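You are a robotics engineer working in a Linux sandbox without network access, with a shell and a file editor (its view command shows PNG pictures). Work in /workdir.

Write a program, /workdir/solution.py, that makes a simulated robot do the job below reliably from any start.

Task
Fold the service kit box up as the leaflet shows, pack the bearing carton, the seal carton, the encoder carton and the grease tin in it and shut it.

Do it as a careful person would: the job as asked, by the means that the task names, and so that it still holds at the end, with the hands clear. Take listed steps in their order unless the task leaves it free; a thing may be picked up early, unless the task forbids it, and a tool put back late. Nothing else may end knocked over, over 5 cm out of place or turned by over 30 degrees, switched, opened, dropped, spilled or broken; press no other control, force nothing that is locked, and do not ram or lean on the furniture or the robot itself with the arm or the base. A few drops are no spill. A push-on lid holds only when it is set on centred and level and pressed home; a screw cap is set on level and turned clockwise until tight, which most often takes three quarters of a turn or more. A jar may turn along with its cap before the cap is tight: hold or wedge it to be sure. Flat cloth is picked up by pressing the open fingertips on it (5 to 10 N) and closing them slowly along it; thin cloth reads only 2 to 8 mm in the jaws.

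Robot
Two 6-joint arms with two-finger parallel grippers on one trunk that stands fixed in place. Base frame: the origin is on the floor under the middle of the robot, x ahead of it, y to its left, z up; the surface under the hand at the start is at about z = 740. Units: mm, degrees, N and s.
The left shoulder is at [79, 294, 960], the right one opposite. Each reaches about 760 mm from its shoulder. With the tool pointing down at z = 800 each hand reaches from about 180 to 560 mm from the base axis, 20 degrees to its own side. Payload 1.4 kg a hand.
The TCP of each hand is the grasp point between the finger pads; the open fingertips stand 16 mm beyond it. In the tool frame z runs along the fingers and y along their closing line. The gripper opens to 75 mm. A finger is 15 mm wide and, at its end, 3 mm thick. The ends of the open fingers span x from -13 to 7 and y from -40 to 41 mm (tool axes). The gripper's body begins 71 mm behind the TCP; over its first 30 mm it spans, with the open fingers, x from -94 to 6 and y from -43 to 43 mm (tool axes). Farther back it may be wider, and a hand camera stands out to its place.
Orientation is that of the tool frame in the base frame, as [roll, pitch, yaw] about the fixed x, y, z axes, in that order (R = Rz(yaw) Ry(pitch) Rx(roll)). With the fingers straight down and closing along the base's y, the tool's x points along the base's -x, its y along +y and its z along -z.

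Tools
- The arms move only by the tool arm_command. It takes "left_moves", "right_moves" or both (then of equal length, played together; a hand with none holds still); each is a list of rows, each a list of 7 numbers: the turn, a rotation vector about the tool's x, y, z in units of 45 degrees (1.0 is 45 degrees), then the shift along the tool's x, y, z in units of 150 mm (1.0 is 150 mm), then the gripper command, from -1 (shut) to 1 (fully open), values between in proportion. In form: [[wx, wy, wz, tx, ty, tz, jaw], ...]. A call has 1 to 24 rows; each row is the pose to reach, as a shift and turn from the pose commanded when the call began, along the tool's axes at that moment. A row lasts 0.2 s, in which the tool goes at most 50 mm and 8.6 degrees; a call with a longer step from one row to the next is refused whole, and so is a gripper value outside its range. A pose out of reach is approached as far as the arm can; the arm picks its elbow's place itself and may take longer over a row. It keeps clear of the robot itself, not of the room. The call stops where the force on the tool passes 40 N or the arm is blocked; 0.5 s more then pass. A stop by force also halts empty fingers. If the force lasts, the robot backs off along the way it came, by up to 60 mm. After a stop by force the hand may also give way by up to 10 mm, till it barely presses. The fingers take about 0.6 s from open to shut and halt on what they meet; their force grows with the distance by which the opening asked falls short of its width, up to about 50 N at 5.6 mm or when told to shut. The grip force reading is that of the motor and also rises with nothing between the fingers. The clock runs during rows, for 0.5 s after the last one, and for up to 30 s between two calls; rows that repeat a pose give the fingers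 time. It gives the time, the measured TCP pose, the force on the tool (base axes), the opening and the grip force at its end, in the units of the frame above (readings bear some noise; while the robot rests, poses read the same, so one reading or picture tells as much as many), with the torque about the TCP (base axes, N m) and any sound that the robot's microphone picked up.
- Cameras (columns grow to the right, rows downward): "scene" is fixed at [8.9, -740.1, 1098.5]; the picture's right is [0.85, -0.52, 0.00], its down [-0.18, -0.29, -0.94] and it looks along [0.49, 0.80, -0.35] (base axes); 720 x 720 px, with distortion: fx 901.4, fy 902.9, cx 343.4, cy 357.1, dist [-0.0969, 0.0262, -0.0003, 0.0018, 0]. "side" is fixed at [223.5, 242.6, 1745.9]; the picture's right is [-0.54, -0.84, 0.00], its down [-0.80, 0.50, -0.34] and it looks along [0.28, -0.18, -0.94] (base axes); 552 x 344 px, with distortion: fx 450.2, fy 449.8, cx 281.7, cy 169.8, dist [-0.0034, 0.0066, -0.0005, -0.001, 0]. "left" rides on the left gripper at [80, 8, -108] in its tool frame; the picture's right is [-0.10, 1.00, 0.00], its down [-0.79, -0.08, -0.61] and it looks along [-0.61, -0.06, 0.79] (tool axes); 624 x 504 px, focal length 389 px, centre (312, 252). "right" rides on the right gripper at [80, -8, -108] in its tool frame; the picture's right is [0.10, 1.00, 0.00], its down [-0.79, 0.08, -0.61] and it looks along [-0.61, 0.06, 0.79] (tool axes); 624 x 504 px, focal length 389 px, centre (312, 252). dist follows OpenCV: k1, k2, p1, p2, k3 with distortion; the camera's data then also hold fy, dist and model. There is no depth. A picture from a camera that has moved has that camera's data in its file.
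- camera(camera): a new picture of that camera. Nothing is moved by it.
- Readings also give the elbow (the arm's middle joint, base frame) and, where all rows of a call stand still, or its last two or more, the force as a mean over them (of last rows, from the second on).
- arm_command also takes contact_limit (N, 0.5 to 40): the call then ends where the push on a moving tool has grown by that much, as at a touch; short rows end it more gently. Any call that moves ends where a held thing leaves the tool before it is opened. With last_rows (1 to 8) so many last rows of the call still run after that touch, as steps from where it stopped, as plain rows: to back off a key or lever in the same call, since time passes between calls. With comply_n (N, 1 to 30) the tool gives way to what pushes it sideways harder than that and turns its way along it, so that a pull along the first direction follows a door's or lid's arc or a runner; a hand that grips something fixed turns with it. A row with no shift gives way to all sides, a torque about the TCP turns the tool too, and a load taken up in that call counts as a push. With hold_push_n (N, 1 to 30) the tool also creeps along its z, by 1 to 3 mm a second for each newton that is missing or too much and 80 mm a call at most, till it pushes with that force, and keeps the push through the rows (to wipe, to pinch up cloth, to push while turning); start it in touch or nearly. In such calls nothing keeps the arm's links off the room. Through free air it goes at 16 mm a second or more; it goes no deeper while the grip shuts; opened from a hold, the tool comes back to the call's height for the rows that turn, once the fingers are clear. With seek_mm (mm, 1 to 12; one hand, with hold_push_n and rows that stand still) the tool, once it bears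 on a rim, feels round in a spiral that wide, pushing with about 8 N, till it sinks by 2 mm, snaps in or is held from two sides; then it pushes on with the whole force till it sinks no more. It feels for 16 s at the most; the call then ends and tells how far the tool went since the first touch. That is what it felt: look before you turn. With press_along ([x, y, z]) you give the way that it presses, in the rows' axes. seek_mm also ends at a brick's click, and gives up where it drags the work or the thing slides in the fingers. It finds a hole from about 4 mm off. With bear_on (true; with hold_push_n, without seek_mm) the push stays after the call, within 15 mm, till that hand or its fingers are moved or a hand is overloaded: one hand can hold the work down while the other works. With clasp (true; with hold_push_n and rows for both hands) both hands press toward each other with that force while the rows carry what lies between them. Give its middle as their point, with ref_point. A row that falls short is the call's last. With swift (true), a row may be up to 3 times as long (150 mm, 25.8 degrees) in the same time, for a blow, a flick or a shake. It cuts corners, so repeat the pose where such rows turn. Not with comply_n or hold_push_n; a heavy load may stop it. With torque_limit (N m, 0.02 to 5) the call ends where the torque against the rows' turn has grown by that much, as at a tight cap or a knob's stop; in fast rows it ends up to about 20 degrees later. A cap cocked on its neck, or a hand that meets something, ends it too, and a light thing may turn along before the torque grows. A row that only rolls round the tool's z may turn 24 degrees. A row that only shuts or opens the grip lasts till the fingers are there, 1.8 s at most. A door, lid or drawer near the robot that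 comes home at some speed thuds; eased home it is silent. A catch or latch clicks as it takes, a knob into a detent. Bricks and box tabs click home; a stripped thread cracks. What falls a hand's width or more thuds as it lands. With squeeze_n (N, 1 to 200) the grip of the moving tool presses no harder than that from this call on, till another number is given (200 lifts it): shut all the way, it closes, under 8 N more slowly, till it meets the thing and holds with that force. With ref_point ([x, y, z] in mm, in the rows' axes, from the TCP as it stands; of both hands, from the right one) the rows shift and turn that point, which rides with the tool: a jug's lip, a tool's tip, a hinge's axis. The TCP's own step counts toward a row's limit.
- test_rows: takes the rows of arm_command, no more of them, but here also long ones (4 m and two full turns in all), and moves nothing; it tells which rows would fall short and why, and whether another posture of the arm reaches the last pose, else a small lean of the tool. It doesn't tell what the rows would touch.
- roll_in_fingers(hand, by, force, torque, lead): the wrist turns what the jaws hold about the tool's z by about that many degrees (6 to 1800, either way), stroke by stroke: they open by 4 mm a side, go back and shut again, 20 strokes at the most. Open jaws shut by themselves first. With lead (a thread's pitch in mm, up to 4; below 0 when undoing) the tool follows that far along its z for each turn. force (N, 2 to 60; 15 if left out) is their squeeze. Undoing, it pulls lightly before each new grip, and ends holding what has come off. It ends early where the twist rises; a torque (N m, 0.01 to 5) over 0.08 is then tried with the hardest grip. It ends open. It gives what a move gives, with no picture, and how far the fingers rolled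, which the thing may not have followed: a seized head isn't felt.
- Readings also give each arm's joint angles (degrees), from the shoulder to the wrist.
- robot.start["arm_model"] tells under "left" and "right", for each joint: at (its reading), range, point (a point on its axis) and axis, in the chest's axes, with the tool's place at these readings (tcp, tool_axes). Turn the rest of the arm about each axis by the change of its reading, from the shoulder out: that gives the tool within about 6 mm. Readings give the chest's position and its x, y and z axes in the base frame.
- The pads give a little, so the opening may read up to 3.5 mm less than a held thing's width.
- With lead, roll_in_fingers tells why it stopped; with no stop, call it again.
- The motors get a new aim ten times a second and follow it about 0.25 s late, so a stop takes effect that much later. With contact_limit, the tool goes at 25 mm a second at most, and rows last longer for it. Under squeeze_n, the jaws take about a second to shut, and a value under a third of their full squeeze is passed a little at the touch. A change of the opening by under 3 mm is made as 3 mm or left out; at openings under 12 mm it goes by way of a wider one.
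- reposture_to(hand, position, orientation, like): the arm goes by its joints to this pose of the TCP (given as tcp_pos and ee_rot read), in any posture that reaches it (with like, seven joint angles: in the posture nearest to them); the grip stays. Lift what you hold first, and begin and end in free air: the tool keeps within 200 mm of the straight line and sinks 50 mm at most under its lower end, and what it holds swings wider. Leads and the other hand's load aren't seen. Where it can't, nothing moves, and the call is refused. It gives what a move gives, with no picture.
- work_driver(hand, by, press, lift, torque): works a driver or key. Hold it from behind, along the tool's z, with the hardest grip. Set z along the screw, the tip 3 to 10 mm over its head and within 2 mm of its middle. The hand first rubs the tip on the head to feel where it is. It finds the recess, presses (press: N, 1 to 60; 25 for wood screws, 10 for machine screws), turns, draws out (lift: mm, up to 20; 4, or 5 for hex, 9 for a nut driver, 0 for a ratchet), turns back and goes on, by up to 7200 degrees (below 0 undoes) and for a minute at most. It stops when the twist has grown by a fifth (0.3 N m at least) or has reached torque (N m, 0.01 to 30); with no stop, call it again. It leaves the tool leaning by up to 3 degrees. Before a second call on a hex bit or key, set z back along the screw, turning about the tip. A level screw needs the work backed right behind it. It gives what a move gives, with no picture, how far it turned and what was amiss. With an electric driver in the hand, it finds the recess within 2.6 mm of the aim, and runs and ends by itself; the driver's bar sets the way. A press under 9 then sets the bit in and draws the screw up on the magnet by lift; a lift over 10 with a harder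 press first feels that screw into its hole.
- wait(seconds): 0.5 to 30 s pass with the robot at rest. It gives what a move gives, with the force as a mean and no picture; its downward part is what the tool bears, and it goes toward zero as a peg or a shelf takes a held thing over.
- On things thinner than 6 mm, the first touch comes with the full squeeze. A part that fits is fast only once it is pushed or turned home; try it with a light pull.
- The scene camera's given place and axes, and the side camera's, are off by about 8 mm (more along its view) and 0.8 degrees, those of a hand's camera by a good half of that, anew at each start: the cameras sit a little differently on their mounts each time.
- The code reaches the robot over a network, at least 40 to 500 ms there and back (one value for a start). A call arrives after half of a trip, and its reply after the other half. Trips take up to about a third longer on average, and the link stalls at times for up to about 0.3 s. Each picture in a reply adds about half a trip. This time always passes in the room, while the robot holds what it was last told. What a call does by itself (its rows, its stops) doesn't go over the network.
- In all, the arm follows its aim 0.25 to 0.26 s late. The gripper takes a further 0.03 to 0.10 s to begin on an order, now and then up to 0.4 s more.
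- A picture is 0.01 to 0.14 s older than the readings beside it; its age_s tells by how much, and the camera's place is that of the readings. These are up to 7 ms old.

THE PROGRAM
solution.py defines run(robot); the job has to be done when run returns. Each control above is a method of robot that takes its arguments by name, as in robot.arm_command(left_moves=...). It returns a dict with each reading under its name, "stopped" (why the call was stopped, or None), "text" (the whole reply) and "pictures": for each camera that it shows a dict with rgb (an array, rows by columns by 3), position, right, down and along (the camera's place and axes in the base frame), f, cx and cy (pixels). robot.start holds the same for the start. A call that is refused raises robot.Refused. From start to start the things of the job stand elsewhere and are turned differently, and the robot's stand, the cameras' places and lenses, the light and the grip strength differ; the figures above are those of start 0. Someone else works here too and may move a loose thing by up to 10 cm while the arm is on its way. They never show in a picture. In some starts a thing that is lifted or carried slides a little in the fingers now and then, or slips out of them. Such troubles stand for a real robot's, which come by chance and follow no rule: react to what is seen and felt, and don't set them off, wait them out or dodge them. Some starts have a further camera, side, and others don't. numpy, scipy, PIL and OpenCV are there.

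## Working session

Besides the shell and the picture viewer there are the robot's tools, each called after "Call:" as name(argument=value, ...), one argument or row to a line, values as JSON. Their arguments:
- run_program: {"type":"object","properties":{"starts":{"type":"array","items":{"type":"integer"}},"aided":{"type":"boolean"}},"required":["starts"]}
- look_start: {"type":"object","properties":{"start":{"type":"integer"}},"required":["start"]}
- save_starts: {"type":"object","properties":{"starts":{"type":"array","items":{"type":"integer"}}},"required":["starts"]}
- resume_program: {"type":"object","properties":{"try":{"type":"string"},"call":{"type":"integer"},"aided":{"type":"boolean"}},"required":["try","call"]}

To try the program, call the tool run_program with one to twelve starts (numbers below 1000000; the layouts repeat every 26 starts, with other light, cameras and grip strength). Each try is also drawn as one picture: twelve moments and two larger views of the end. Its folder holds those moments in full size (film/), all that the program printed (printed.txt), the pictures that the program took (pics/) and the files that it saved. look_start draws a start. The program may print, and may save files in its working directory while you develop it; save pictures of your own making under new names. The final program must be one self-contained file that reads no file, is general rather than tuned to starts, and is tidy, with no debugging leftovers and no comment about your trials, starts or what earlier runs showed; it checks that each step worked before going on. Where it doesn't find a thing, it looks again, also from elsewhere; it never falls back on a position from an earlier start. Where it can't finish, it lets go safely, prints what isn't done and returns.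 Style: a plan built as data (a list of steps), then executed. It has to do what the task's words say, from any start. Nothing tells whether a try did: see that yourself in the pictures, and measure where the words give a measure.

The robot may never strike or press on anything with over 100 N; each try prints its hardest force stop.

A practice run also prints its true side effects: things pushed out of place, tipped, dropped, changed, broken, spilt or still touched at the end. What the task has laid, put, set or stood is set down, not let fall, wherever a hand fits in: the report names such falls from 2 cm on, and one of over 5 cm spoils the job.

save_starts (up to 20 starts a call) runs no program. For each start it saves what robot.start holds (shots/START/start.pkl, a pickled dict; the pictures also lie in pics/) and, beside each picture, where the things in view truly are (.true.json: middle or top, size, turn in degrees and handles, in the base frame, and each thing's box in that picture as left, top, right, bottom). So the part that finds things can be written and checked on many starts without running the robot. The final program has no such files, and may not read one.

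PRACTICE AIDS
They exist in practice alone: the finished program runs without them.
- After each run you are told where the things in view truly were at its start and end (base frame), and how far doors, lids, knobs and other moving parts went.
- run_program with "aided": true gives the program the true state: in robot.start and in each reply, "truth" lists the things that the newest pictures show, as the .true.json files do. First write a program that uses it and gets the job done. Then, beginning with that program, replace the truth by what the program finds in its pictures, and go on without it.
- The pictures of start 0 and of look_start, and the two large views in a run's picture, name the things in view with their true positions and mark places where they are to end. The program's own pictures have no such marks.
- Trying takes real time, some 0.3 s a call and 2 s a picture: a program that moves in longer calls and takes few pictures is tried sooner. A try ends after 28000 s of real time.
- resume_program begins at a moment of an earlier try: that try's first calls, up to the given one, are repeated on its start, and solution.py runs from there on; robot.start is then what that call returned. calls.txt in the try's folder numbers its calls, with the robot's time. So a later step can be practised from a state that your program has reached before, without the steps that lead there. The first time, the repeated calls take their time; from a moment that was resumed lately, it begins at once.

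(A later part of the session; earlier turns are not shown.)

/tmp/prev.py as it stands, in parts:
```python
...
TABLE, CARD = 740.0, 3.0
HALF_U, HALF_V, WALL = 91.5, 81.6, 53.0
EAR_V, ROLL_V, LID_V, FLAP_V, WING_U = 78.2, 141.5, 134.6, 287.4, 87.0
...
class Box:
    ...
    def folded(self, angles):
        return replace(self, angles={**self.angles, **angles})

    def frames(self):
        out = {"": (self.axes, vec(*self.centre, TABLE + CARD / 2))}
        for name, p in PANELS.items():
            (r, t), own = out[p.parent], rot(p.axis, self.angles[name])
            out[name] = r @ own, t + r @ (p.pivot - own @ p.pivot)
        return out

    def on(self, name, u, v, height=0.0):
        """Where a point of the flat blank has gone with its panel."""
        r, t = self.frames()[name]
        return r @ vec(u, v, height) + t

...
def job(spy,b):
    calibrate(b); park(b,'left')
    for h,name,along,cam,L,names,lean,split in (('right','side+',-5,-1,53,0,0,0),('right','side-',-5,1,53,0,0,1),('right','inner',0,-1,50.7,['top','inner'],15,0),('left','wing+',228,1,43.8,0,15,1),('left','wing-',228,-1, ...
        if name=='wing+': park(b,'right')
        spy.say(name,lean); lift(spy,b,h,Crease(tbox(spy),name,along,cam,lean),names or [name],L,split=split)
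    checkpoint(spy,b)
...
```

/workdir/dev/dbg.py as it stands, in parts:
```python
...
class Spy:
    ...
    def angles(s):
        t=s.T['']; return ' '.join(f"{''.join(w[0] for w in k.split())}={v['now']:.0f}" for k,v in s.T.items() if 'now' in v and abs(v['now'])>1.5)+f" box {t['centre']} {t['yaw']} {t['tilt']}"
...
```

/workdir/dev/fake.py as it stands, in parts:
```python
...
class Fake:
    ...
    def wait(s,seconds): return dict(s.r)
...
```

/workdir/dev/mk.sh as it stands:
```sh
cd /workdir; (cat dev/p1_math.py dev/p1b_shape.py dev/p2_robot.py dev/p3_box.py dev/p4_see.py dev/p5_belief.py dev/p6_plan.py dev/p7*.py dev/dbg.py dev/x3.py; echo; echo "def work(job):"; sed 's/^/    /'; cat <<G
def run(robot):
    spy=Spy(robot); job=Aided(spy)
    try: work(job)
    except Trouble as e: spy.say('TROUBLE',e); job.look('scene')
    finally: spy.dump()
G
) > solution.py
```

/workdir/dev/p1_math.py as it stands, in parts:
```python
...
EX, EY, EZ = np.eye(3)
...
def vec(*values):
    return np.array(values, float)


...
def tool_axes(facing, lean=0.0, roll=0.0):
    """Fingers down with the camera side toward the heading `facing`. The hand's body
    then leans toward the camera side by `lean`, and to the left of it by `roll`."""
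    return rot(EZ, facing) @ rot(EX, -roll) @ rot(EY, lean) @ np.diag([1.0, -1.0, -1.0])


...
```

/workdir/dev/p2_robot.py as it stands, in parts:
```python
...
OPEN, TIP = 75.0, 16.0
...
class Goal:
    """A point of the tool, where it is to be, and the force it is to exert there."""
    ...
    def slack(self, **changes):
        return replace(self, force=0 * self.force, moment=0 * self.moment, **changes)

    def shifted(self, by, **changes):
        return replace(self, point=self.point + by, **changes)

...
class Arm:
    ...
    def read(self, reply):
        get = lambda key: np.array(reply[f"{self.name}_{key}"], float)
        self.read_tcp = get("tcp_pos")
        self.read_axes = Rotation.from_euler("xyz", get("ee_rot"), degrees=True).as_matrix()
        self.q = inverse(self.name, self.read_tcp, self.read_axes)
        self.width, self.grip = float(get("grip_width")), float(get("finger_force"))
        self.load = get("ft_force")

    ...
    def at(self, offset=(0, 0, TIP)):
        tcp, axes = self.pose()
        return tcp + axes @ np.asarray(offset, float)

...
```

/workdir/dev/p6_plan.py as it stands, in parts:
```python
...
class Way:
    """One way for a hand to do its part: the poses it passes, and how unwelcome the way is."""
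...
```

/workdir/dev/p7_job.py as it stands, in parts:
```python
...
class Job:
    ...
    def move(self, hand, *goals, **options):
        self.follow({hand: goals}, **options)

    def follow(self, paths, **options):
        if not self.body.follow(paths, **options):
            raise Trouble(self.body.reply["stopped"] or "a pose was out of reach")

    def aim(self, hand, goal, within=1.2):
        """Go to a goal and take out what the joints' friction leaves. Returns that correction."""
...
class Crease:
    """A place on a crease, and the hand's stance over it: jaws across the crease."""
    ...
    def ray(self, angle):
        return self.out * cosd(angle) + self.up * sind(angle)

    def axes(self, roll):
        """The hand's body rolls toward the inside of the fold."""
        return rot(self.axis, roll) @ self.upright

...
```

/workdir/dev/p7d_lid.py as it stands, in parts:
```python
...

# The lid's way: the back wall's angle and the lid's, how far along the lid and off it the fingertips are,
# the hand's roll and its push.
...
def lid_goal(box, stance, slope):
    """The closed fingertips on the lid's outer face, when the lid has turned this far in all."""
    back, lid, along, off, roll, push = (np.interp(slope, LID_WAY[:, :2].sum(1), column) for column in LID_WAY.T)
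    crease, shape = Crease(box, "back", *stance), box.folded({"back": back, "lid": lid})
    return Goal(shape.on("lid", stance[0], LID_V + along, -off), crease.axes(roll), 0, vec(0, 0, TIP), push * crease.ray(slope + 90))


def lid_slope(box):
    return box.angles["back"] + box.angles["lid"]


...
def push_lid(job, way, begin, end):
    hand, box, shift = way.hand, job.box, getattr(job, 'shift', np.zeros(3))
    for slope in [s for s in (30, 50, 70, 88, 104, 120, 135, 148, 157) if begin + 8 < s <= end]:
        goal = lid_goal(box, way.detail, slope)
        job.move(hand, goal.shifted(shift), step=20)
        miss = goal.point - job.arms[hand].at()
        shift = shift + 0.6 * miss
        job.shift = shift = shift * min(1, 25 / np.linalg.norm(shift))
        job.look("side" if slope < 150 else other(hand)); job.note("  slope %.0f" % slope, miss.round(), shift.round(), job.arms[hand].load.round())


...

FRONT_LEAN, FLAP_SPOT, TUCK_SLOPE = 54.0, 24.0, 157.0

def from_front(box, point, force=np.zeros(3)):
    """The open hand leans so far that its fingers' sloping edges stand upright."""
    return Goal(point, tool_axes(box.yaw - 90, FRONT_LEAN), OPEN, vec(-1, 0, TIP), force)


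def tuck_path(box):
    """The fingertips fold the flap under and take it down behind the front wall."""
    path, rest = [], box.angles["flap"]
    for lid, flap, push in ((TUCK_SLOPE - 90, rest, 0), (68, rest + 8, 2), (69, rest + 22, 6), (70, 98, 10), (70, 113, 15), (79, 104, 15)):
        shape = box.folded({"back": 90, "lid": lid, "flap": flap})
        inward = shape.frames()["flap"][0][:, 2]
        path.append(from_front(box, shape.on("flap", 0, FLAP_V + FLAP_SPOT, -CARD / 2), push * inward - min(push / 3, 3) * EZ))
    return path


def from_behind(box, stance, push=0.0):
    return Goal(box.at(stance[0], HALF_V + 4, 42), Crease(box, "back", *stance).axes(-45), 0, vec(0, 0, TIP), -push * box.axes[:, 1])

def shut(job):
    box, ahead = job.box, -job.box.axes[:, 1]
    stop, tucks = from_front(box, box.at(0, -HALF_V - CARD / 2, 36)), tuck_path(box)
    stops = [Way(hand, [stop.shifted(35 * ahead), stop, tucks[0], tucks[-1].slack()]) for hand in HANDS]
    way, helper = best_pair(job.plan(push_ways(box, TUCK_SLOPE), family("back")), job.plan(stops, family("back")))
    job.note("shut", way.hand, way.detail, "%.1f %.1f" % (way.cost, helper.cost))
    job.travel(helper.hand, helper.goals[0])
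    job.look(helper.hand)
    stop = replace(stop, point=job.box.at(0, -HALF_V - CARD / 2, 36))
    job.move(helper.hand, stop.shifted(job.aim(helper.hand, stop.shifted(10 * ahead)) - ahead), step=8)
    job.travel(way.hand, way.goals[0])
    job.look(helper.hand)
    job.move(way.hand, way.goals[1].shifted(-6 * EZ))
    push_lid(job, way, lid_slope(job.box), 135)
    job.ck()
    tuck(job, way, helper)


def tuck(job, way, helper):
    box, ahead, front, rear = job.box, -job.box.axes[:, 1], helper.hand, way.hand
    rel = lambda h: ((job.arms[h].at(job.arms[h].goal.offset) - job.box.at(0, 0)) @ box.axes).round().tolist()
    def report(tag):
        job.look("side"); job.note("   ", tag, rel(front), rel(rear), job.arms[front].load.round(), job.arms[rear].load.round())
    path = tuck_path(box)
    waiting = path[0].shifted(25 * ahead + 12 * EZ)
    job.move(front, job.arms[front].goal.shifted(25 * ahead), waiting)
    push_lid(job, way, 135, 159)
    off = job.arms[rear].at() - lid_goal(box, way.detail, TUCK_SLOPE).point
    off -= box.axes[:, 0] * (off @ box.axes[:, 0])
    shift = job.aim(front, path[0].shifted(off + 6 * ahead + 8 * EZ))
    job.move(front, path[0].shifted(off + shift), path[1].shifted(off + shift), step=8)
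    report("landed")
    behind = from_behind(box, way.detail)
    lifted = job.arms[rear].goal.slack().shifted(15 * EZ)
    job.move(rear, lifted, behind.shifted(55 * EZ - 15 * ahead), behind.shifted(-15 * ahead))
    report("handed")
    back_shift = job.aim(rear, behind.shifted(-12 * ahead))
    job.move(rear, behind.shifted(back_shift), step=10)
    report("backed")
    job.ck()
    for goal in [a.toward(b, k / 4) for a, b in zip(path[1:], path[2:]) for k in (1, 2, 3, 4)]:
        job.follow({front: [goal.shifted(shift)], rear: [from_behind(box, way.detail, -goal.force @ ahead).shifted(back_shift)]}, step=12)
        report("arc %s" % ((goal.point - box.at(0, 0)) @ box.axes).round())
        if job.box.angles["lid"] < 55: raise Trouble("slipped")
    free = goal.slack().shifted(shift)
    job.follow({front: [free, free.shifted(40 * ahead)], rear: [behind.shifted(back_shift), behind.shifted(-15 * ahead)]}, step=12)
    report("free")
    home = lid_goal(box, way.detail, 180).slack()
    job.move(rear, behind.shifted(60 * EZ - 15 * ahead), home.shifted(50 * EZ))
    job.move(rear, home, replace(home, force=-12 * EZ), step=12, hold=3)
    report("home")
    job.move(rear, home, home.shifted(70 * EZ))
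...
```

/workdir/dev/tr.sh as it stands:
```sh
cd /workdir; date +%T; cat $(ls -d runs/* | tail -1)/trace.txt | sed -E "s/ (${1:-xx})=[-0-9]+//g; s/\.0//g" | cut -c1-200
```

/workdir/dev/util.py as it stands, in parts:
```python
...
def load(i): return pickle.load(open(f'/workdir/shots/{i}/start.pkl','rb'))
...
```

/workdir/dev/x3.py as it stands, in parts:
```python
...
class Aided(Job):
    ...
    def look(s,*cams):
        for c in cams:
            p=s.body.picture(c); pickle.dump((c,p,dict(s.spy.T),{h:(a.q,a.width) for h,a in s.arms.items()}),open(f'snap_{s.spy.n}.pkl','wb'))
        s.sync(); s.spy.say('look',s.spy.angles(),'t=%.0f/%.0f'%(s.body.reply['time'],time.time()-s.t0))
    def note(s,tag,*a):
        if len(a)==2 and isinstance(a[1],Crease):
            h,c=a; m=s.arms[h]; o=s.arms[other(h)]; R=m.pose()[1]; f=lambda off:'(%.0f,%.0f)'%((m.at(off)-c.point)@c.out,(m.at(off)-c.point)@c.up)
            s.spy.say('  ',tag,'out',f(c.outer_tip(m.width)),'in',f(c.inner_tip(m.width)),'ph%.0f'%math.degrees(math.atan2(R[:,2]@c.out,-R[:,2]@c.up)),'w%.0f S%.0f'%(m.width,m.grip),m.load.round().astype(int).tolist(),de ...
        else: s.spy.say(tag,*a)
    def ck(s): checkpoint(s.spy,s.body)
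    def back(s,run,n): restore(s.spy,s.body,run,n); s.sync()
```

View /workdir/tmp/s.png

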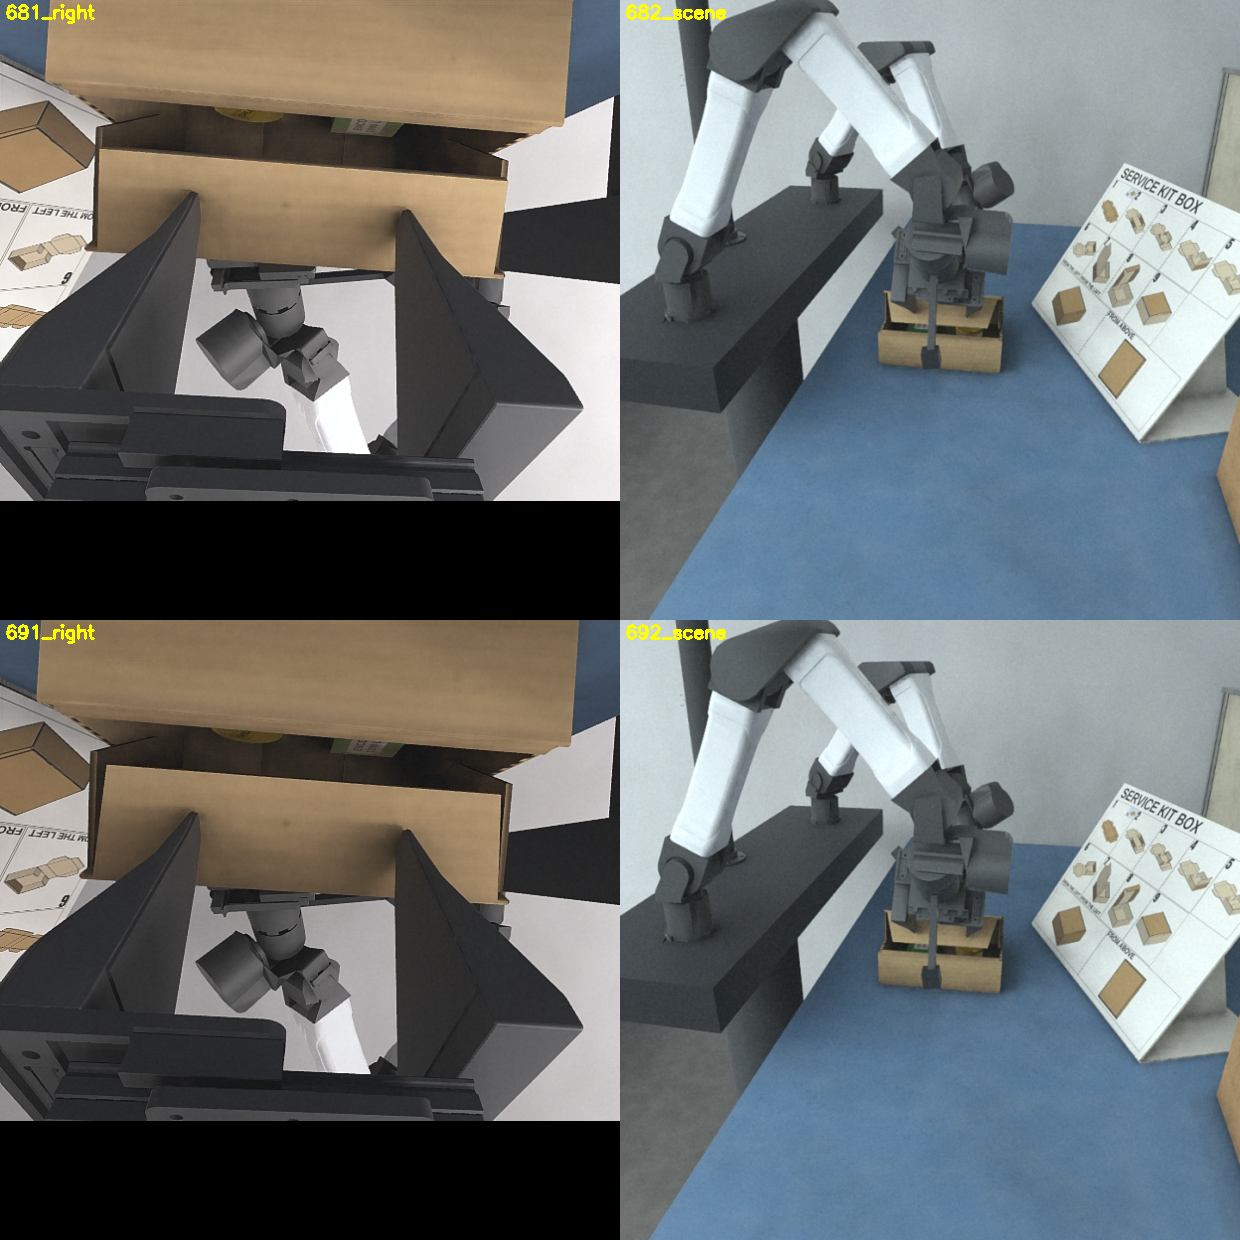

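```bash
cd /workdir; python3 - <<'E'
s=open('dev/p7d_lid.py').read()
s=s[:s.index("def tuck(job")]+'''def tuck(job, way, helper):
    box, ahead, front, rear = job.box, -job.box.axes[:, 1], helper.hand, way.hand
    rel = lambda h: ((job.arms[h].at(job.arms[h].goal.offset) - box.at(0, 0)) @ box.axes).round().tolist()
    def report(tag):
        job.look("side"); job.note("   ", tag, rel(front), rel(rear), job.arms[front].load.round(), job.arms[rear].load.round())
    path = tuck_path(box)
    job.move(front, job.arms[front].goal.shifted(25 * ahead), path[0][1].shifted(25 * ahead + 12 * EZ))
    push_lid(job, way, 135, 159)
    shift = job.aim(front, path[0][1].shifted(6 * ahead + 8 * EZ))
    job.ck()
    for slope, goal in path:
        on_lid = lid_goal(box, way.detail, slope)
        on_lid = replace(on_lid, force=on_lid.force + 0.3 * (goal.force @ ahead) * (EZ - ahead))
        job.follow({front: [goal.shifted(shift)], rear: [on_lid.shifted(job.shift)]}, step=10)
        report("arc %s" % ((goal.point - box.at(0, 0)) @ box.axes).round())
        shift = shift + 0.6 * (goal.point - job.arms[front].at(goal.offset))
        job.shift = job.shift + 0.6 * (on_lid.point - job.arms[rear].at())
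    free = goal.slack().shifted(shift)
    job.follow({front: [free, free.shifted(40 * ahead)], rear: [lid_goal(box, way.detail, slope).shifted(job.shift)]}, step=12)
    report("free")
    home = lid_goal(box, way.detail, 180).slack().shifted(job.shift * (1, 1, 0))
    job.move(rear, home, replace(home, force=-12 * EZ), step=12, hold=3)
    report("home")
    job.move(rear, home, home.shifted(70 * EZ))
    report("off")
'''
old=s[s.index("def tuck_path("):s.index("def shut(")]
s=s.replace(old,'''def tuck_path(box):
    """The fingertips fold the flap under and take it down behind the front wall."""
    path, rest = [], box.angles["flap"]
    for slope, flap in ((TUCK_SLOPE, rest), (TUCK_SLOPE, 85), (158, 98), (159, 110), (163, 108), (167, 104)):
        shape = box.folded({"back": 90, "lid": slope - 90, "flap": flap})
        push = 0.15 * (flap - rest) * shape.frames()["flap"][0][:, 2]
        path.append((slope, from_front(box, shape.on("flap", 0, FLAP_V + FLAP_SPOT, -CARD / 2), push)))
    return path


''')
s=s.replace("54.0, 24.0, 157.0","54.0, 29.0, 157.0").replace("tucks[0], tucks[-1].slack()","tucks[0][1], tucks[-1][1].slack()")
open('dev/p7d_lid.py','w').write(s)
E
cat > tmp/body.txt <<'E'
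job.back('066',586); job.shift=vec(2,-2,0)
tuck(job,Way('left',[],0,(0,-1,10)),Way('right',[]))
job.rest('left'); job.rest('right'); job.look('scene','side')
job.body.robot.wait(seconds=30); job.look('side'); job.note(job.spy.T['lid']['now'])
E
bash dev/mk.sh < tmp/body.txt
```

```text
(no output)
```

Call:
resume_program(
  try="066_start17",
  call=586,
  aided=true,
)

```text
start 17: the program ran to its end; ended at 1025 s after 32 calls; force stops 0; side effects: none; picture: runs/069_start17/film.png
truly, at the start (base frame, mm): service kit box middle [391.0, -77.0, 741.0], turned 0.0 degrees; bearing carton middle [302.0, -438.0, 748.0], turned 109.0 degrees; service kit box inside top [391.0, -75.0, 743.0], turned 0.0 degrees; seal carton middle [438.0, -441.0, 748.0], turned -105.0 degrees; encoder carton middle [551.0, 367.0, 749.0], turned 67.0 degrees; grease tin middle [265.0, 311.0, 749.0], turned 45.0 degrees; service kit box left back ear middle [273.0, 31.0, 741.0], turned to 0.0 degrees (shut 90.0, open 0.0); service kit box left lid wing middle [284.0, 138.0, 741.0], turned to 0.0 degrees (shut 90.0, open 0.0); service kit box back wall middle [391.0, 31.0, 741.0], turned to -0.0 degrees (shut 90.0, open 0.0); service kit box left side middle [272.0, -76.0, 741.0], turned to 0.0 degrees (shut 90.0, open 0.0); service kit box lid middle [391.0, 134.0, 741.0], turned to 0.0 degrees (shut 90.0, open 0.0); service kit box left front ear middle [272.0, -184.0, 741.0], turned to -0.0 degrees (shut 90.0, open 0.0); service kit box front wall middle [390.0, -185.0, 741.0], turned to -0.0 degrees (shut 90.0, open 0.0); service kit box wall top middle [390.0, -215.0, 741.0], turned to -0.0 degrees (shut 90.0, open 0.0); service kit box inner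 wall middle [390.0, -244.0, 741.0], turned to -0.0 degrees (shut 90.0, open 0.0); service kit box lid flap middle [391.0, 233.0, 741.0], turned to 0.0 degrees (shut 90.0, open 0.0)
truly, at the end (base frame, mm): service kit box middle [398.0, -99.0, 741.0], turned 3.0 degrees; bearing carton middle [360.0, -136.0, 751.0], turned -90.0 degrees; service kit box inside top [397.0, -97.0, 743.0], turned 3.0 degrees; seal carton middle [438.0, -129.0, 751.0], turned 93.0 degrees; encoder carton middle [355.0, -71.0, 752.0], turned -87.0 degrees; grease tin middle [433.0, -63.0, 752.0], turned -117.0 degrees; service kit box wall top middle [402.0, -177.0, 795.0], turned to 79.2 degrees (shut 90.0, open 0.0); service kit box front wall middle [402.0, -181.0, 768.0], turned to 89.6 degrees (shut 90.0, open 0.0); service kit box inner wall middle [401.0, -174.0, 770.0], turned to 99.9 degrees (shut 90.0, open 0.0); service kit box lid flap middle [394.0, -33.0, 947.0], turned to 35.5 degrees (shut 90.0, open 0.0); service kit box left side middle [307.0, -104.0, 768.0], turned to 90.9 degrees (shut 90.0, open 0.0); service kit box left lid wing middle [307.0, -25.0, 857.0], turned to 89.4 degrees (shut 90.0, open 0.0); service kit box lid middle [393.0, 0.0, 858.0], turned to 51.2 degrees (shut 90.0, open 0.0); service kit box right side middle [489.0, -94.0, 768.0], turned to 90.4 degrees (shut 90.0, open 0.0); service kit box right lid wing middle [481.0, -17.0, 857.0], turned to 88.8 degrees (shut 90.0, open 0.0); service kit box left back ear middle [332.0, -24.0, 768.0], turned to 89.2 degrees (shut 90.0, open 0.0)
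truly, parts that move: service kit box left back ear turns from 90 (shut) to 0 (open) degrees: 0 at the start, 0 to 90 on the way, 89.2 at the end; service kit box left lid wing turns from 90 (shut) to 0 (open) degrees: 0 at the start, 0 to 89.6 on the way, 89.4 at the end; service kit box back wall turns from 90 (shut) to 0 (open) degrees: -0 at the start, -0 to 90.5 on the way, 51 at the end; service kit box left side turns from 90 (shut) to 0 (open) degrees: 0 at the start, 0 to 90.9 on the way, 90.9 at the end; service kit box lid turns from 90 (shut) to 0 (open) degrees: 0 at the start, 0 to 87.7 on the way, 51.2 at the end; service kit box left front ear turns from 90 (shut) to 0 (open) degrees: -0 at the start, -0 to -0 on the way, -0 at the end; service kit box front wall turns from 90 (shut) to 0 (open) degrees: -0 at the start, -0 to 89.6 on the way, 89.6 at the end; service kit box wall top turns from 90 (shut) to 0 (open) degrees: -0 at the start, -0 to 79.3 on the way, 79.2 at the end
```

```bash
cd /workdir; bash dev/tr.sh 'lfe|rfe|fw|wt|iw|ls|rs|lbe|rbe|llw|rlw' | cut -c1-130
```

```text
04:50:48
589 look bw=90 l=57 lf=68 box [393, -110, 741] 1 0 t=967/2
589   slope 148 [-0. -1.  1.] [ 2. -3.  0.] [-3.  4.  0.]
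591 look bw=90 l=66 lf=68 box [393, -110, 741] 1 0 t=968/3
591   slope 157 [-0.  0.  1.] [ 2. -3.  1.] [-5.  8.  0.]
594 CHECKPOINT 594
596 look bw=90 l=66 lf=70 box [393, -110, 741] 1 0 t=972/5
596     arc [  0. -81.  92.] [1, -79, 93] [0, -31, 102] [ 3. -1.  0.] [-1.  1.  1.]
598 look bw=86 l=72 lf=77 box [393, -110, 741] 1 0 t=973/6
598     arc [  0. -74.  86.] [-1, -71, 88] [-1, -32, 101] [-1. -0.  2.] [-1.  1.  1.]
600 look bw=86 l=74 lf=87 box [393, -108, 741] 1 0 t=975/8
600     arc [ -0. -69.  81.] [-1, -65, 84] [-2, -32, 98] [-1. -2.  1.] [-3.  4.  2.]
602 look bw=86 l=76 lf=83 box [392, -98, 741] 1 0 t=976/9
602     arc [  0. -63.  77.] [-0, -55, 83] [-2, -31, 94] [ 4. -4. -1.] [-0.  2.  2.]
604 look bw=86 l=77 lf=83 box [392, -98, 741] 1 0 t=977/10
604     arc [ -0. -66.  67.] [1, -61, 71] [-3, -32, 92] [ 1. -1.  3.] [-1.  6.  4.]
606 look bw=90 l=72 lf=88 box [392, -98, 741] 1 0 t=978/11
606     arc [ -0. -68.  57.] [1, -67, 58] [-2, -36, 92] [ 5. -2. -0.] [-3.  5.  7.]
608 look bw=90 l=82 lf=61 box [392, -98, 741] 1 0 t=981/13
608     free [-0, -121, 53] [-1, -36, 71] [-4.  3.  2.] [ 0. -0.  1.]
610 look bw=90 l=88 lf=12 box [395, -104, 741] 2 0 t=984/15
610     home [0, -120, 53] [6, -51, 55] [-2.  1.  0.] [-1.  2. 10.]
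612 look bw=84 l=68 lf=34 box [395, -104, 741] 2 0 t=986/16
612     off [0, -120, 53] [7, -51, 126] [-1.  1.  1.] [-5.  5. -2.]
616 look bw=51 l=51 lf=36 box [398, -99, 741] 3 0 t=994/20
618 look bw=51 l=51 lf=36 box [398, -99, 741] 3 0 t=994/26
618 51.2
```

```bash
cd /workdir; python3 - <<'E'
s=open('dev/p7d_lid.py').read()
old=s[s.index("# The lid's way"):s.index("def lid_slope(")]
s=s.replace(old,'''# The lid's way: the back wall's angle and the lid's, how far along the lid the leading fingertip is,
# the hand's roll, its opening and its push. At the end the other finger stands behind the back wall.
LID_WAY = np.array([(8, 0, 125, -70, 0, 0), (20, 2, 124, -70, 0, 0.5), (32, 6, 120, -70, 0, 1), (50, 9, 100, -66, 0, 1.5),
                    (75, 10, 78, -58, 0, 2.5), (91, 14, 62, -48, 0, 4), (90, 30, 60, -42, OPEN, 5), (90, 45, 60, -38, OPEN, 6),
                    (90, 68, 60, -38, OPEN, 7), (90, 90, 60, -34, OPEN, 8)])
FLEX = 0.4  # mm that a fingertip yields to each newton without the readings showing it


def lid_goal(box, stance, slope):
    """The leading fingertip on the lid's outer face, when the lid has turned this far in all."""
    back, lid, along, roll, jaw, push = (np.interp(slope, LID_WAY[:, :2].sum(1), column) for column in LID_WAY.T)
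    crease, shape = Crease(box, "back", *stance), box.folded({"back": back, "lid": lid})
    off = np.interp(slope, (8, 22, 38, 140, 150), (17, 11, 4, 3.5, 1.5))
    tip = vec(0, crease.camera * jaw / 2, TIP)
    return Goal(shape.on("lid", stance[0], LID_V + along, FLEX * push - off), crease.axes(roll), jaw, tip, push * crease.ray(slope + 90))


''')
s=s.replace("miss = goal.point - job.arms[hand].at()","miss = goal.point - job.arms[hand].at(goal.offset)")
s=s[:s.index("def tuck(job")]+'''def tuck(job, way, helper):
    box, ahead, front, rear = job.box, -job.box.axes[:, 1], helper.hand, way.hand
    rel = lambda h: ((job.arms[h].at(job.arms[h].goal.offset) - box.at(0, 0)) @ box.axes).round().tolist()
    def report(tag):
        job.look("side"); job.note("   ", tag, rel(front), rel(rear), job.arms[front].load.round(), job.arms[rear].load.round())
    path = tuck_path(box)
    job.move(front, job.arms[front].goal.shifted(25 * ahead), path[0][1].shifted(25 * ahead + 12 * EZ))
    push_lid(job, way, 135, 159)
    shift = job.aim(front, path[0][1].shifted(6 * ahead + 8 * EZ))
    job.ck()
    for slope, goal in path:
        on_lid, backing = lid_goal(box, way.detail, slope), -ahead * (goal.force @ ahead)
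        heel = on_lid.axes @ (on_lid.offset * (0, -2, 0))
        on_lid = on_lid.shifted(FLEX * backing, force=on_lid.force + backing, moment=np.cross(heel, backing) / 1000)
        job.follow({front: [goal.shifted(shift + FLEX * goal.force)], rear: [on_lid.shifted(job.shift)]}, step=10)
        report("arc %s" % ((goal.point - box.at(0, 0)) @ box.axes).round())
        shift = shift + 0.6 * (goal.point - job.arms[front].at(goal.offset)) * EZ
        job.shift = job.shift + 0.6 * (on_lid.point - job.arms[rear].at(on_lid.offset))
    free = goal.slack().shifted(shift)
    job.follow({front: [free, free.shifted(40 * ahead)], rear: [lid_goal(box, way.detail, slope).shifted(job.shift)]}, step=12)
    report("free")
    job.ck()
    home = lid_goal(box, way.detail, 180).shifted(job.shift)
    job.move(rear, home, replace(home, force=-25 * EZ), step=12, hold=3)
    report("home")
    job.move(rear, home.slack(), home.slack().shifted(70 * EZ - 30 * ahead))
    report("off")
'''
s=s.replace("push = 0.15 * (flap - rest)","push = 0.33 * (flap - rest)").replace("(163, 108), (167, 104))","(163, 110), (167, 108))")
open('dev/p7d_lid.py','w').write(s)
E
cat > tmp/body.txt <<'E'
job.back('065',565)
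shut(job)
job.rest('left'); job.rest('right'); job.look('scene','side')
job.body.robot.wait(seconds=30); job.look('side'); job.note(job.spy.T['lid']['now'])
E
bash dev/mk.sh < tmp/body.txt;  OMP_NUM_THREADS=1 python3 dev/fake.py 17 065 565 | tail -20
```

```text
565 shut left (0, -1, 10) 0.3 0.6
584 CHECKPOINT 584
590 CHECKPOINT 590
604 CHECKPOINT 604
614 -0.2
 2 s
```

Call:
resume_program(
  try="065_start17",
  call=565,
  aided=true,
)

```text
start 17: the program ran to its end; ended at 1026 s after 53 calls; force stops 0; side effects: none; picture: runs/070_start17/film.png
truly, at the start (base frame, mm): service kit box middle [391.0, -77.0, 741.0], turned 0.0 degrees; bearing carton middle [302.0, -438.0, 748.0], turned 109.0 degrees; service kit box inside top [391.0, -75.0, 743.0], turned 0.0 degrees; seal carton middle [438.0, -441.0, 748.0], turned -105.0 degrees; encoder carton middle [551.0, 367.0, 749.0], turned 67.0 degrees; grease tin middle [265.0, 311.0, 749.0], turned 45.0 degrees; service kit box left back ear middle [273.0, 31.0, 741.0], turned to 0.0 degrees (shut 90.0, open 0.0); service kit box left lid wing middle [284.0, 138.0, 741.0], turned to 0.0 degrees (shut 90.0, open 0.0); service kit box back wall middle [391.0, 31.0, 741.0], turned to -0.0 degrees (shut 90.0, open 0.0); service kit box left side middle [272.0, -76.0, 741.0], turned to 0.0 degrees (shut 90.0, open 0.0); service kit box lid middle [391.0, 134.0, 741.0], turned to 0.0 degrees (shut 90.0, open 0.0); service kit box left front ear middle [272.0, -184.0, 741.0], turned to -0.0 degrees (shut 90.0, open 0.0); service kit box front wall middle [390.0, -185.0, 741.0], turned to -0.0 degrees (shut 90.0, open 0.0); service kit box wall top middle [390.0, -215.0, 741.0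], turned to -0.0 degrees (shut 90.0, open 0.0); service kit box inner wall middle [390.0, -244.0, 741.0], turned to -0.0 degrees (shut 90.0, open 0.0); service kit box lid flap middle [391.0, 233.0, 741.0], turned to 0.0 degrees (shut 90.0, open 0.0)
truly, at the end (base frame, mm): service kit box middle [401.0, -114.0, 741.0], turned -1.0 degrees; service kit box lid flap middle [399.0, -198.0, 799.0], turned to 50.4 degrees (shut 90.0, open 0.0); service kit box wall top middle [400.0, -192.0, 795.0], turned to 77.8 degrees (shut 90.0, open 0.0); service kit box front wall middle [400.0, -196.0, 768.0], turned to 89.6 degrees (shut 90.0, open 0.0); service kit box lid middle [401.0, -106.0, 804.0], turned to 84.7 degrees (shut 90.0, open 0.0); service kit box left lid wing middle [313.0, -111.0, 785.0], turned to 88.6 degrees (shut 90.0, open 0.0); service kit box left side middle [310.0, -113.0, 768.0], turned to 90.9 degrees (shut 90.0, open 0.0); service kit box right lid wing middle [488.0, -114.0, 785.0], turned to 88.3 degrees (shut 90.0, open 0.0); service kit box right side middle [492.0, -115.0, 768.0], turned to 90.4 degrees (shut 90.0, open 0.0); service kit box back wall middle [402.0, -31.0, 768.0], turned to 87.8 degrees (shut 90.0, open 0.0)
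truly, parts that move: service kit box left back ear turns from 90 (shut) to 0 (open) degrees: 0 at the start, 0 to 90.2 on the way, 90.2 at the end; service kit box left lid wing turns from 90 (shut) to 0 (open) degrees: 0 at the start, 0 to 89.7 on the way, 88.6 at the end; service kit box back wall turns from 90 (shut) to 0 (open) degrees: -0 at the start, -0 to 90.5 on the way, 87.8 at the end; service kit box left side turns from 90 (shut) to 0 (open) degrees: 0 at the start, 0 to 91 on the way, 90.9 at the end; service kit box lid turns from 90 (shut) to 0 (open) degrees: 0 at the start, -0.3 to 88.8 on the way, 84.7 at the end; service kit box left front ear turns from 90 (shut) to 0 (open) degrees: -0 at the start, -0 to -0 on the way, -0 at the end; service kit box front wall turns from 90 (shut) to 0 (open) degrees: -0 at the start, -0 to 89.7 on the way, 89.6 at the end; service kit box wall top turns from 90 (shut) to 0 (open) degrees: -0 at the start, -0 to 79.3 on the way, 77.8 at the end
```

```bash
cd /workdir; bash dev/tr.sh 'lfe|rfe|fw|wt|iw|ls|rs|lbe|rbe|llw|rlw' | cut -c1-130
```

```text
04:53:40
565 shut left (0, -1, 10) 0.3 0.6
567 look bw=34 lf=68 box [394, -113, 741] 2 0 t=944/2
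573 look bw=34 lf=68 box [393, -111, 741] 2 0 t=954/7
576 look bw=48 lf=68 box [393, -111, 741] 1 0 t=957/9
576   slope 50 [ 2.  3. -1.] [ 1.  2. -0.] [ 0.  0. -2.]
578 look bw=66 l=3 lf=68 box [393, -111, 741] 1 0 t=958/11
578   slope 70 [ 2.  3. -1.] [ 2.  3. -1.] [-1. -0. -2.]
580 look bw=82 l=4 lf=68 box [393, -111, 741] 1 0 t=960/12
580   slope 88 [ 0.  1. -6.] [ 3.  4. -4.] [-2.  1. -3.]
582 look bw=90 l=13 lf=68 box [393, -111, 741] 1 0 t=961/13
582   slope 104 [ 0.  0. -3.] [ 3.  4. -6.] [0. 2. 0.]
584 look bw=90 l=30 lf=67 box [393, -111, 741] 1 0 t=963/15
584   slope 120 [ 0.  4. -8.] [  3.   7. -10.] [ 1. -0.  2.]
586 look bw=90 l=48 lf=67 box [393, -111, 741] 1 0 t=964/16
586   slope 135 [0. 2. 2.] [ 3.  8. -9.] [-3.  2.  4.]
586 CHECKPOINT 586
589 look bw=90 l=65 lf=67 box [393, -111, 741] 1 0 t=966/17
589   slope 148 [ 1. -1.  7.] [ 4.  7. -5.] [ 1. -1.  2.]
591 look bw=90 l=79 lf=67 box [393, -111, 741] 1 0 t=968/18
591   slope 157 [ 2. -5. 12.] [5. 4. 2.] [-3.  3.  5.]
594 CHECKPOINT 594
596 look bw=90 l=80 lf=67 box [393, -111, 741] 1 0 t=971/21
596     arc [  0. -81.  92.] [1, -79, 95] [-2, 31, 62] [ 3. -1. -1.] [1. 0. 0.]
598 look bw=86 l=81 lf=67 box [393, -113, 741] 2 0 t=973/22
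598     arc [  0. -74.  86.] [-3, -64, 86] [-6, 22, 68] [ 2. -3.  3.] [ 2.  2. -1.]
600 look bw=87 l=83 lf=65 box [391, -109, 743] 2 1 t=974/24
600     arc [ -0. -69.  81.] [-5, -59, 83] [-8, 24, 67] [  0. -11.   3.] [-2.  8.  0.]
602 look bw=87 l=84 lf=63 box [389, -103, 742] 2 0 t=976/25
602     arc [  0. -63.  77.] [-7, -54, 80] [-10, 26, 66] [ -1. -16.   3.] [-2. 14. -0.]
604 look bw=87 l=85 lf=56 box [390, -102, 741] 2 0 t=977/26
604     arc [  0. -65.  67.] [-5, -53, 75] [-7, 26, 63] [ -4. -15.   6.] [-2. 16.  2.]
606 look bw=87 l=89 lf=34 box [392, -102, 741] 3 0 t=978/28
606     arc [  0. -66.  57.] [-2, -52, 68] [-5, 24, 60] [ -6. -14.   8.] [-4. 16.  2.]
608 look bw=90 l=85 lf=41 box [396, -107, 741] 1 0 t=981/30
608     free [-4, -103, 43] [8, 26, 57] [-4.  3.  1.] [-2.  1.  2.]
608 CHECKPOINT 608
610 look bw=90 l=86 lf=34 box [397, -108, 741] 1 0 t=985/32
610     home [-3, -104, 43] [7, 25, 48] [-1.  0.  2.] [-3.  5. 25.]
612 look bw=88 l=85 lf=50 box [401, -114, 741] -1 0 t=988/34
612     off [-3, -104, 43] [23, 40, 141] [-2.  0. -1.] [-2. -0. -4.]
616 look bw=88 l=85 lf=50 box [401, -114, 741] -1 0 t=994/38
618 look bw=88 l=85 lf=50 box [401, -114, 741] -1 0 t=994/44
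618 84.7
```

```bash
cd /workdir; python3 - <<'E'
import cv2,glob
f=sorted(glob.glob('runs/070_start17/pics/*_scene.png'))[-1]; a=cv2.imread(f)[250:480,260:520]
g=sorted(glob.glob('runs/070_start17/pics/*_side.png'))[-1]; b=cv2.imread(g)[145:260,220:350]
cv2.imwrite('tmp/s.png',cv2.hconcat([cv2.resize(a,(650,575),interpolation=cv2.INTER_CUBIC),cv2.resize(b,(650,575),interpolation=cv2.INTER_CUBIC)]))
import pickle
for n in (608,612,618):
  c,p,T,q=pickle.load(open(f'runs/070_start17/snap_{n}.pkl','rb'))
  print(n,{k:v['now'] for k,v in T.items() if 'now' in v})
E
```

```text
608 {'left back ear': 90.1, 'left lid wing': 88.4, 'back wall': 90.4, 'left side': 90.9, 'lid': 85.4, 'left front ear': 89.6, 'front wall': 89.6, 'wall top': 77.8, 'inner wall': 100.6, 'lid flap': 40.9, 'right side': 90.4, 'right front ear': 89.6, 'right back ear': 90.1, 'right lid wing': 88.3}
612 {'left back ear': 90.2, 'left lid wing': 88.6, 'back wall': 88.3, 'left side': 90.9, 'lid': 84.8, 'left front ear': 89.6, 'front wall': 89.6, 'wall top': 77.8, 'inner wall': 100.6, 'lid flap': 50.0, 'right side': 90.4, 'right front ear': 89.6, 'right back ear': 90.8, 'right lid wing': 88.3}
618 {'left back ear': 90.2, 'left lid wing': 88.6, 'back wall': 87.8, 'left side': 90.9, 'lid': 84.7, 'left front ear': 89.6, 'front wall': 89.6, 'wall top': 77.8, 'inner wall': 100.6, 'lid flap': 50.4, 'right side': 90.4, 'right front ear': 89.6, 'right back ear': 90.8, 'right lid wing': 88.3}
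```

View /workdir/tmp/s.png

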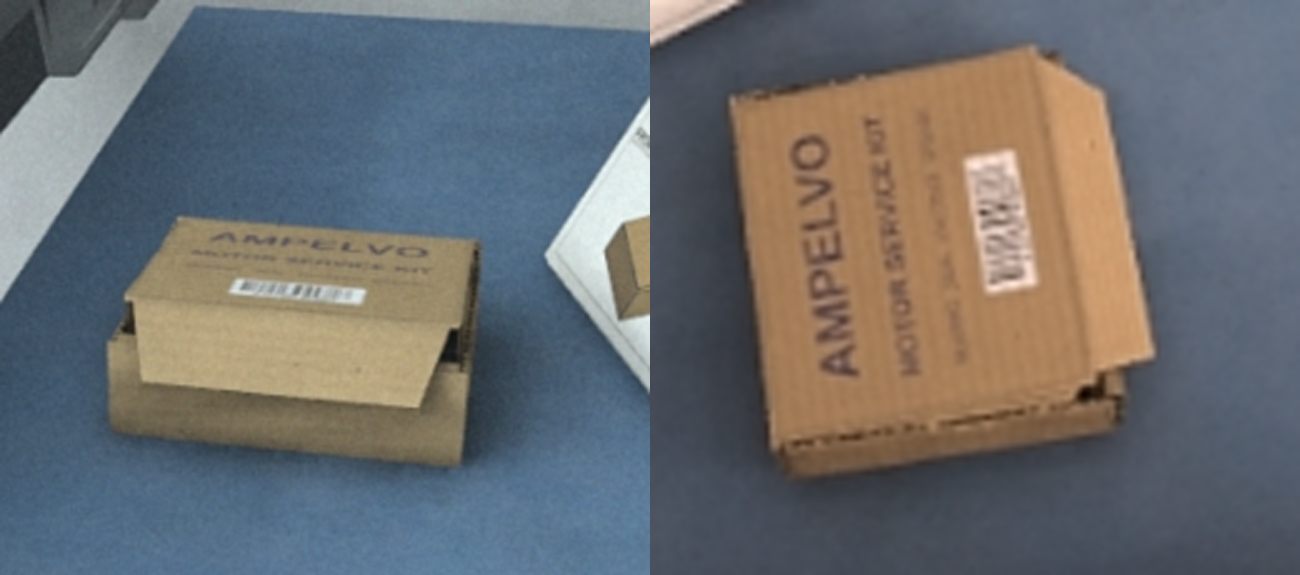

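```bash
cd /workdir; python3 - <<'E'
s=open('dev/p7d_lid.py').read()
s=s.replace("(75, 10, 78, -58, 0, 2.5), (91, 14, 62, -48, 0, 4), (90, 30, 60, -42, OPEN, 5), (90, 45, 60, -38, OPEN, 6),\n                    (90, 68, 60, -38, OPEN, 7), (90, 90, 60, -34, OPEN, 8)])",
"(75, 10, 78, -58, 0, 2), (91, 14, 62, -48, 0, 2.5), (90, 30, 60, -42, OPEN, 2.5), (90, 45, 60, -38, OPEN, 3),\n                    (90, 68, 60, -38, OPEN, 3.5), (90, 90, 60, -34, OPEN, 6)])")
s=s.replace("(30, 50, 70, 88, 104, 120, 135, 148, 157)","(30, 50, 70, 88, 104, 120, 135, 144, 150, 155)").replace("if begin + 8 < s <= end","if begin + 3 < s <= end")
old=s[s.index("FRONT_LEAN, FLAP_SPOT"):s.index("def shut(")]
s=s.replace(old,'''FRONT_LEAN, TUCK_SLOPE = 54.0, 155.0


def from_front(box, v, height, push=0.0):
    """The open hand leans so far that its fingers' sloping edges stand upright."""
    return Goal(box.at(0, v + FLEX * push, height), tool_axes(box.yaw - 90, FRONT_LEAN), OPEN, vec(-1, 0, TIP), push * box.axes[:, 1])


''')
s=s.replace("stop, tucks = from_front(box, box.at(0, -HALF_V - CARD / 2, 36)), tuck_path(box)","stop = from_front(box, -HALF_V - CARD / 2, 36)")
s=s.replace("tucks[0][1], tucks[-1][1].slack()","from_front(box, -64, 68)")
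s=s[:s.index("def tuck(job")]+'''def tuck(job, way, helper):
    box, ahead, front, rear = job.box, -job.box.axes[:, 1], helper.hand, way.hand
    rel = lambda h: ((job.arms[h].at(job.arms[h].goal.offset) - box.at(0, 0)) @ box.axes).round().tolist()
    def report(tag):
        job.look("side"); job.note("   ", tag, rel(front), rel(rear), job.arms[front].load.round(), job.arms[rear].load.round())
    job.move(front, job.arms[front].goal.shifted(30 * ahead), from_front(box, -115, 68))
    push_lid(job, way, 135, TUCK_SLOPE)
    shift = job.aim(front, from_front(box, -104, 68))
    job.ck()
    for slope, v, push in ((TUCK_SLOPE, -88, 1), (TUCK_SLOPE, -76, 4), (TUCK_SLOPE, -64, 7), (TUCK_SLOPE, -64, 7), (161, -64, 8), (167, -65, 8), (173, -67, 6)):
        on_lid, backing, goal = lid_goal(box, way.detail, slope), push * ahead, from_front(box, v, 68, push)
        heel = on_lid.axes @ (on_lid.offset * (0, -2, 0))
        on_lid = on_lid.shifted(FLEX * backing, force=on_lid.force + backing, moment=np.cross(heel, backing) / 1000)
        job.follow({front: [goal.shifted(shift)], rear: [on_lid.shifted(job.shift)]}, step=10)
        report("arc %s" % ((goal.point - box.at(0, 0)) @ box.axes).round())
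        shift = shift + 0.6 * (goal.point - job.arms[front].at(goal.offset))
        job.shift = job.shift + 0.6 * (on_lid.point - job.arms[rear].at(on_lid.offset))
    free = goal.slack().shifted(shift)
    job.follow({front: [free, free.shifted(40 * ahead)], rear: [lid_goal(box, way.detail, slope).shifted(job.shift)]}, step=12)
    report("free")
    job.ck()
    home = lid_goal(box, way.detail, 180).shifted(job.shift)
    job.move(rear, home, replace(home, force=-25 * EZ), step=12, hold=3)
    report("home")
    job.move(rear, home.slack(), home.slack().shifted(70 * EZ - 30 * ahead))
    report("off")
'''
open('dev/p7d_lid.py','w').write(s)
E
bash dev/mk.sh < tmp/body.txt;  OMP_NUM_THREADS=1 python3 dev/fake.py 17 065 565 | tail -20
```

```text
565 shut left (0, -1, 10) 0.3 0.6
584 CHECKPOINT 584
592 CHECKPOINT 592
608 CHECKPOINT 608
618 -0.2
 2 s
```

Call:
resume_program(
  try="065_start17",
  call=565,
  aided=true,
)

```text
start 17: the program ran to its end; ended at 987 s after 49 calls; force stops 0; side effects: sk box lid is still touched; picture: runs/071_start17/film.png
truly, at the start (base frame, mm): service kit box middle [391.0, -77.0, 741.0], turned 0.0 degrees; bearing carton middle [302.0, -438.0, 748.0], turned 109.0 degrees; service kit box inside top [391.0, -75.0, 743.0], turned 0.0 degrees; seal carton middle [438.0, -441.0, 748.0], turned -105.0 degrees; encoder carton middle [551.0, 367.0, 749.0], turned 67.0 degrees; grease tin middle [265.0, 311.0, 749.0], turned 45.0 degrees; service kit box left back ear middle [273.0, 31.0, 741.0], turned to 0.0 degrees (shut 90.0, open 0.0); service kit box left lid wing middle [284.0, 138.0, 741.0], turned to 0.0 degrees (shut 90.0, open 0.0); service kit box back wall middle [391.0, 31.0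, 741.0], turned to -0.0 degrees (shut 90.0, open 0.0); service kit box left side middle [272.0, -76.0, 741.0], turned to 0.0 degrees (shut 90.0, open 0.0); service kit box lid middle [391.0, 134.0, 741.0], turned to 0.0 degrees (shut 90.0, open 0.0); service kit box left front ear middle [272.0, -184.0, 741.0], turned to -0.0 degrees (shut 90.0, open 0.0); service kit box front wall middle [390.0, -185.0, 741.0], turned to -0.0 degrees (shut 90.0, open 0.0); service kit box wall top middle [390.0, -215.0, 741.0], turned to -0.0 degrees (shut 90.0, open 0.0); service kit box inner wall middle [390.0, -244.0, 741.0], turned to -0.0 degrees (shut 90.0, open 0.0); service kit box lid flap middle [391.0, 233.0, 741.0], turned to 0.0 degrees (shut 90.0, open 0.0)
truly, at the end (base frame, mm): service kit box middle [394.0, -126.0, 741.0], turned 2.0 degrees; service kit box back wall middle [391.0, -44.0, 768.0], turned to 87.6 degrees (shut 90.0, open 0.0); service kit box wall top middle [397.0, -205.0, 795.0], turned to 79.3 degrees (shut 90.0, open 0.0); service kit box front wall middle [397.0, -208.0, 768.0], turned to 89.6 degrees (shut 90.0, open 0.0); service kit box lid middle [394.0, -119.0, 795.0], turned to 92.2 degrees (shut 90.0, open 0.0); service kit box inner wall middle [397.0, -201.0, 770.0], turned to 99.8 degrees (shut 90.0, open 0.0); service kit box lid flap middle [396.0, -197.0, 773.0], turned to 87.6 degrees (shut 90.0, open 0.0); service kit box right lid wing middle [481.0, -120.0, 774.0], turned to 88.5 degrees (shut 90.0, open 0.0); service kit box left lid wing middle [307.0, -126.0, 774.0], turned to 89.1 degrees (shut 90.0, open 0.0); service kit box right side middle [485.0, -123.0, 768.0], turned to 90.4 degrees (shut 90.0, open 0.0);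 service kit box left side middle [303.0, -130.0, 768.0], turned to 90.9 degrees (shut 90.0, open 0.0); box leaflet middle [694.0, -101.0, 873.0], turned -71.0 degrees
truly, parts that move: service kit box left back ear turns from 90 (shut) to 0 (open) degrees: 0 at the start, 0 to 90.1 on the way, 89.5 at the end; service kit box left lid wing turns from 90 (shut) to 0 (open) degrees: 0 at the start, 0 to 89.7 on the way, 89.1 at the end; service kit box back wall turns from 90 (shut) to 0 (open) degrees: -0 at the start, -0 to 90.5 on the way, 87.6 at the end; service kit box left side turns from 90 (shut) to 0 (open) degrees: 0 at the start, 0 to 91 on the way, 90.9 at the end; service kit box lid turns from 90 (shut) to 0 (open) degrees: 0 at the start, -0.3 to 94.7 on the way, 92.2 at the end; service kit box left front ear turns from 90 (shut) to 0 (open) degrees: -0 at the start, -0 to -0 on the way, -0 at the end; service kit box front wall turns from 90 (shut) to 0 (open) degrees: -0 at the start, -0 to 89.6 on the way, 89.6 at the end; service kit box wall top turns from 90 (shut) to 0 (open) degrees: -0 at the start, -0 to 79.3 on the way, 79.3 at the end
```

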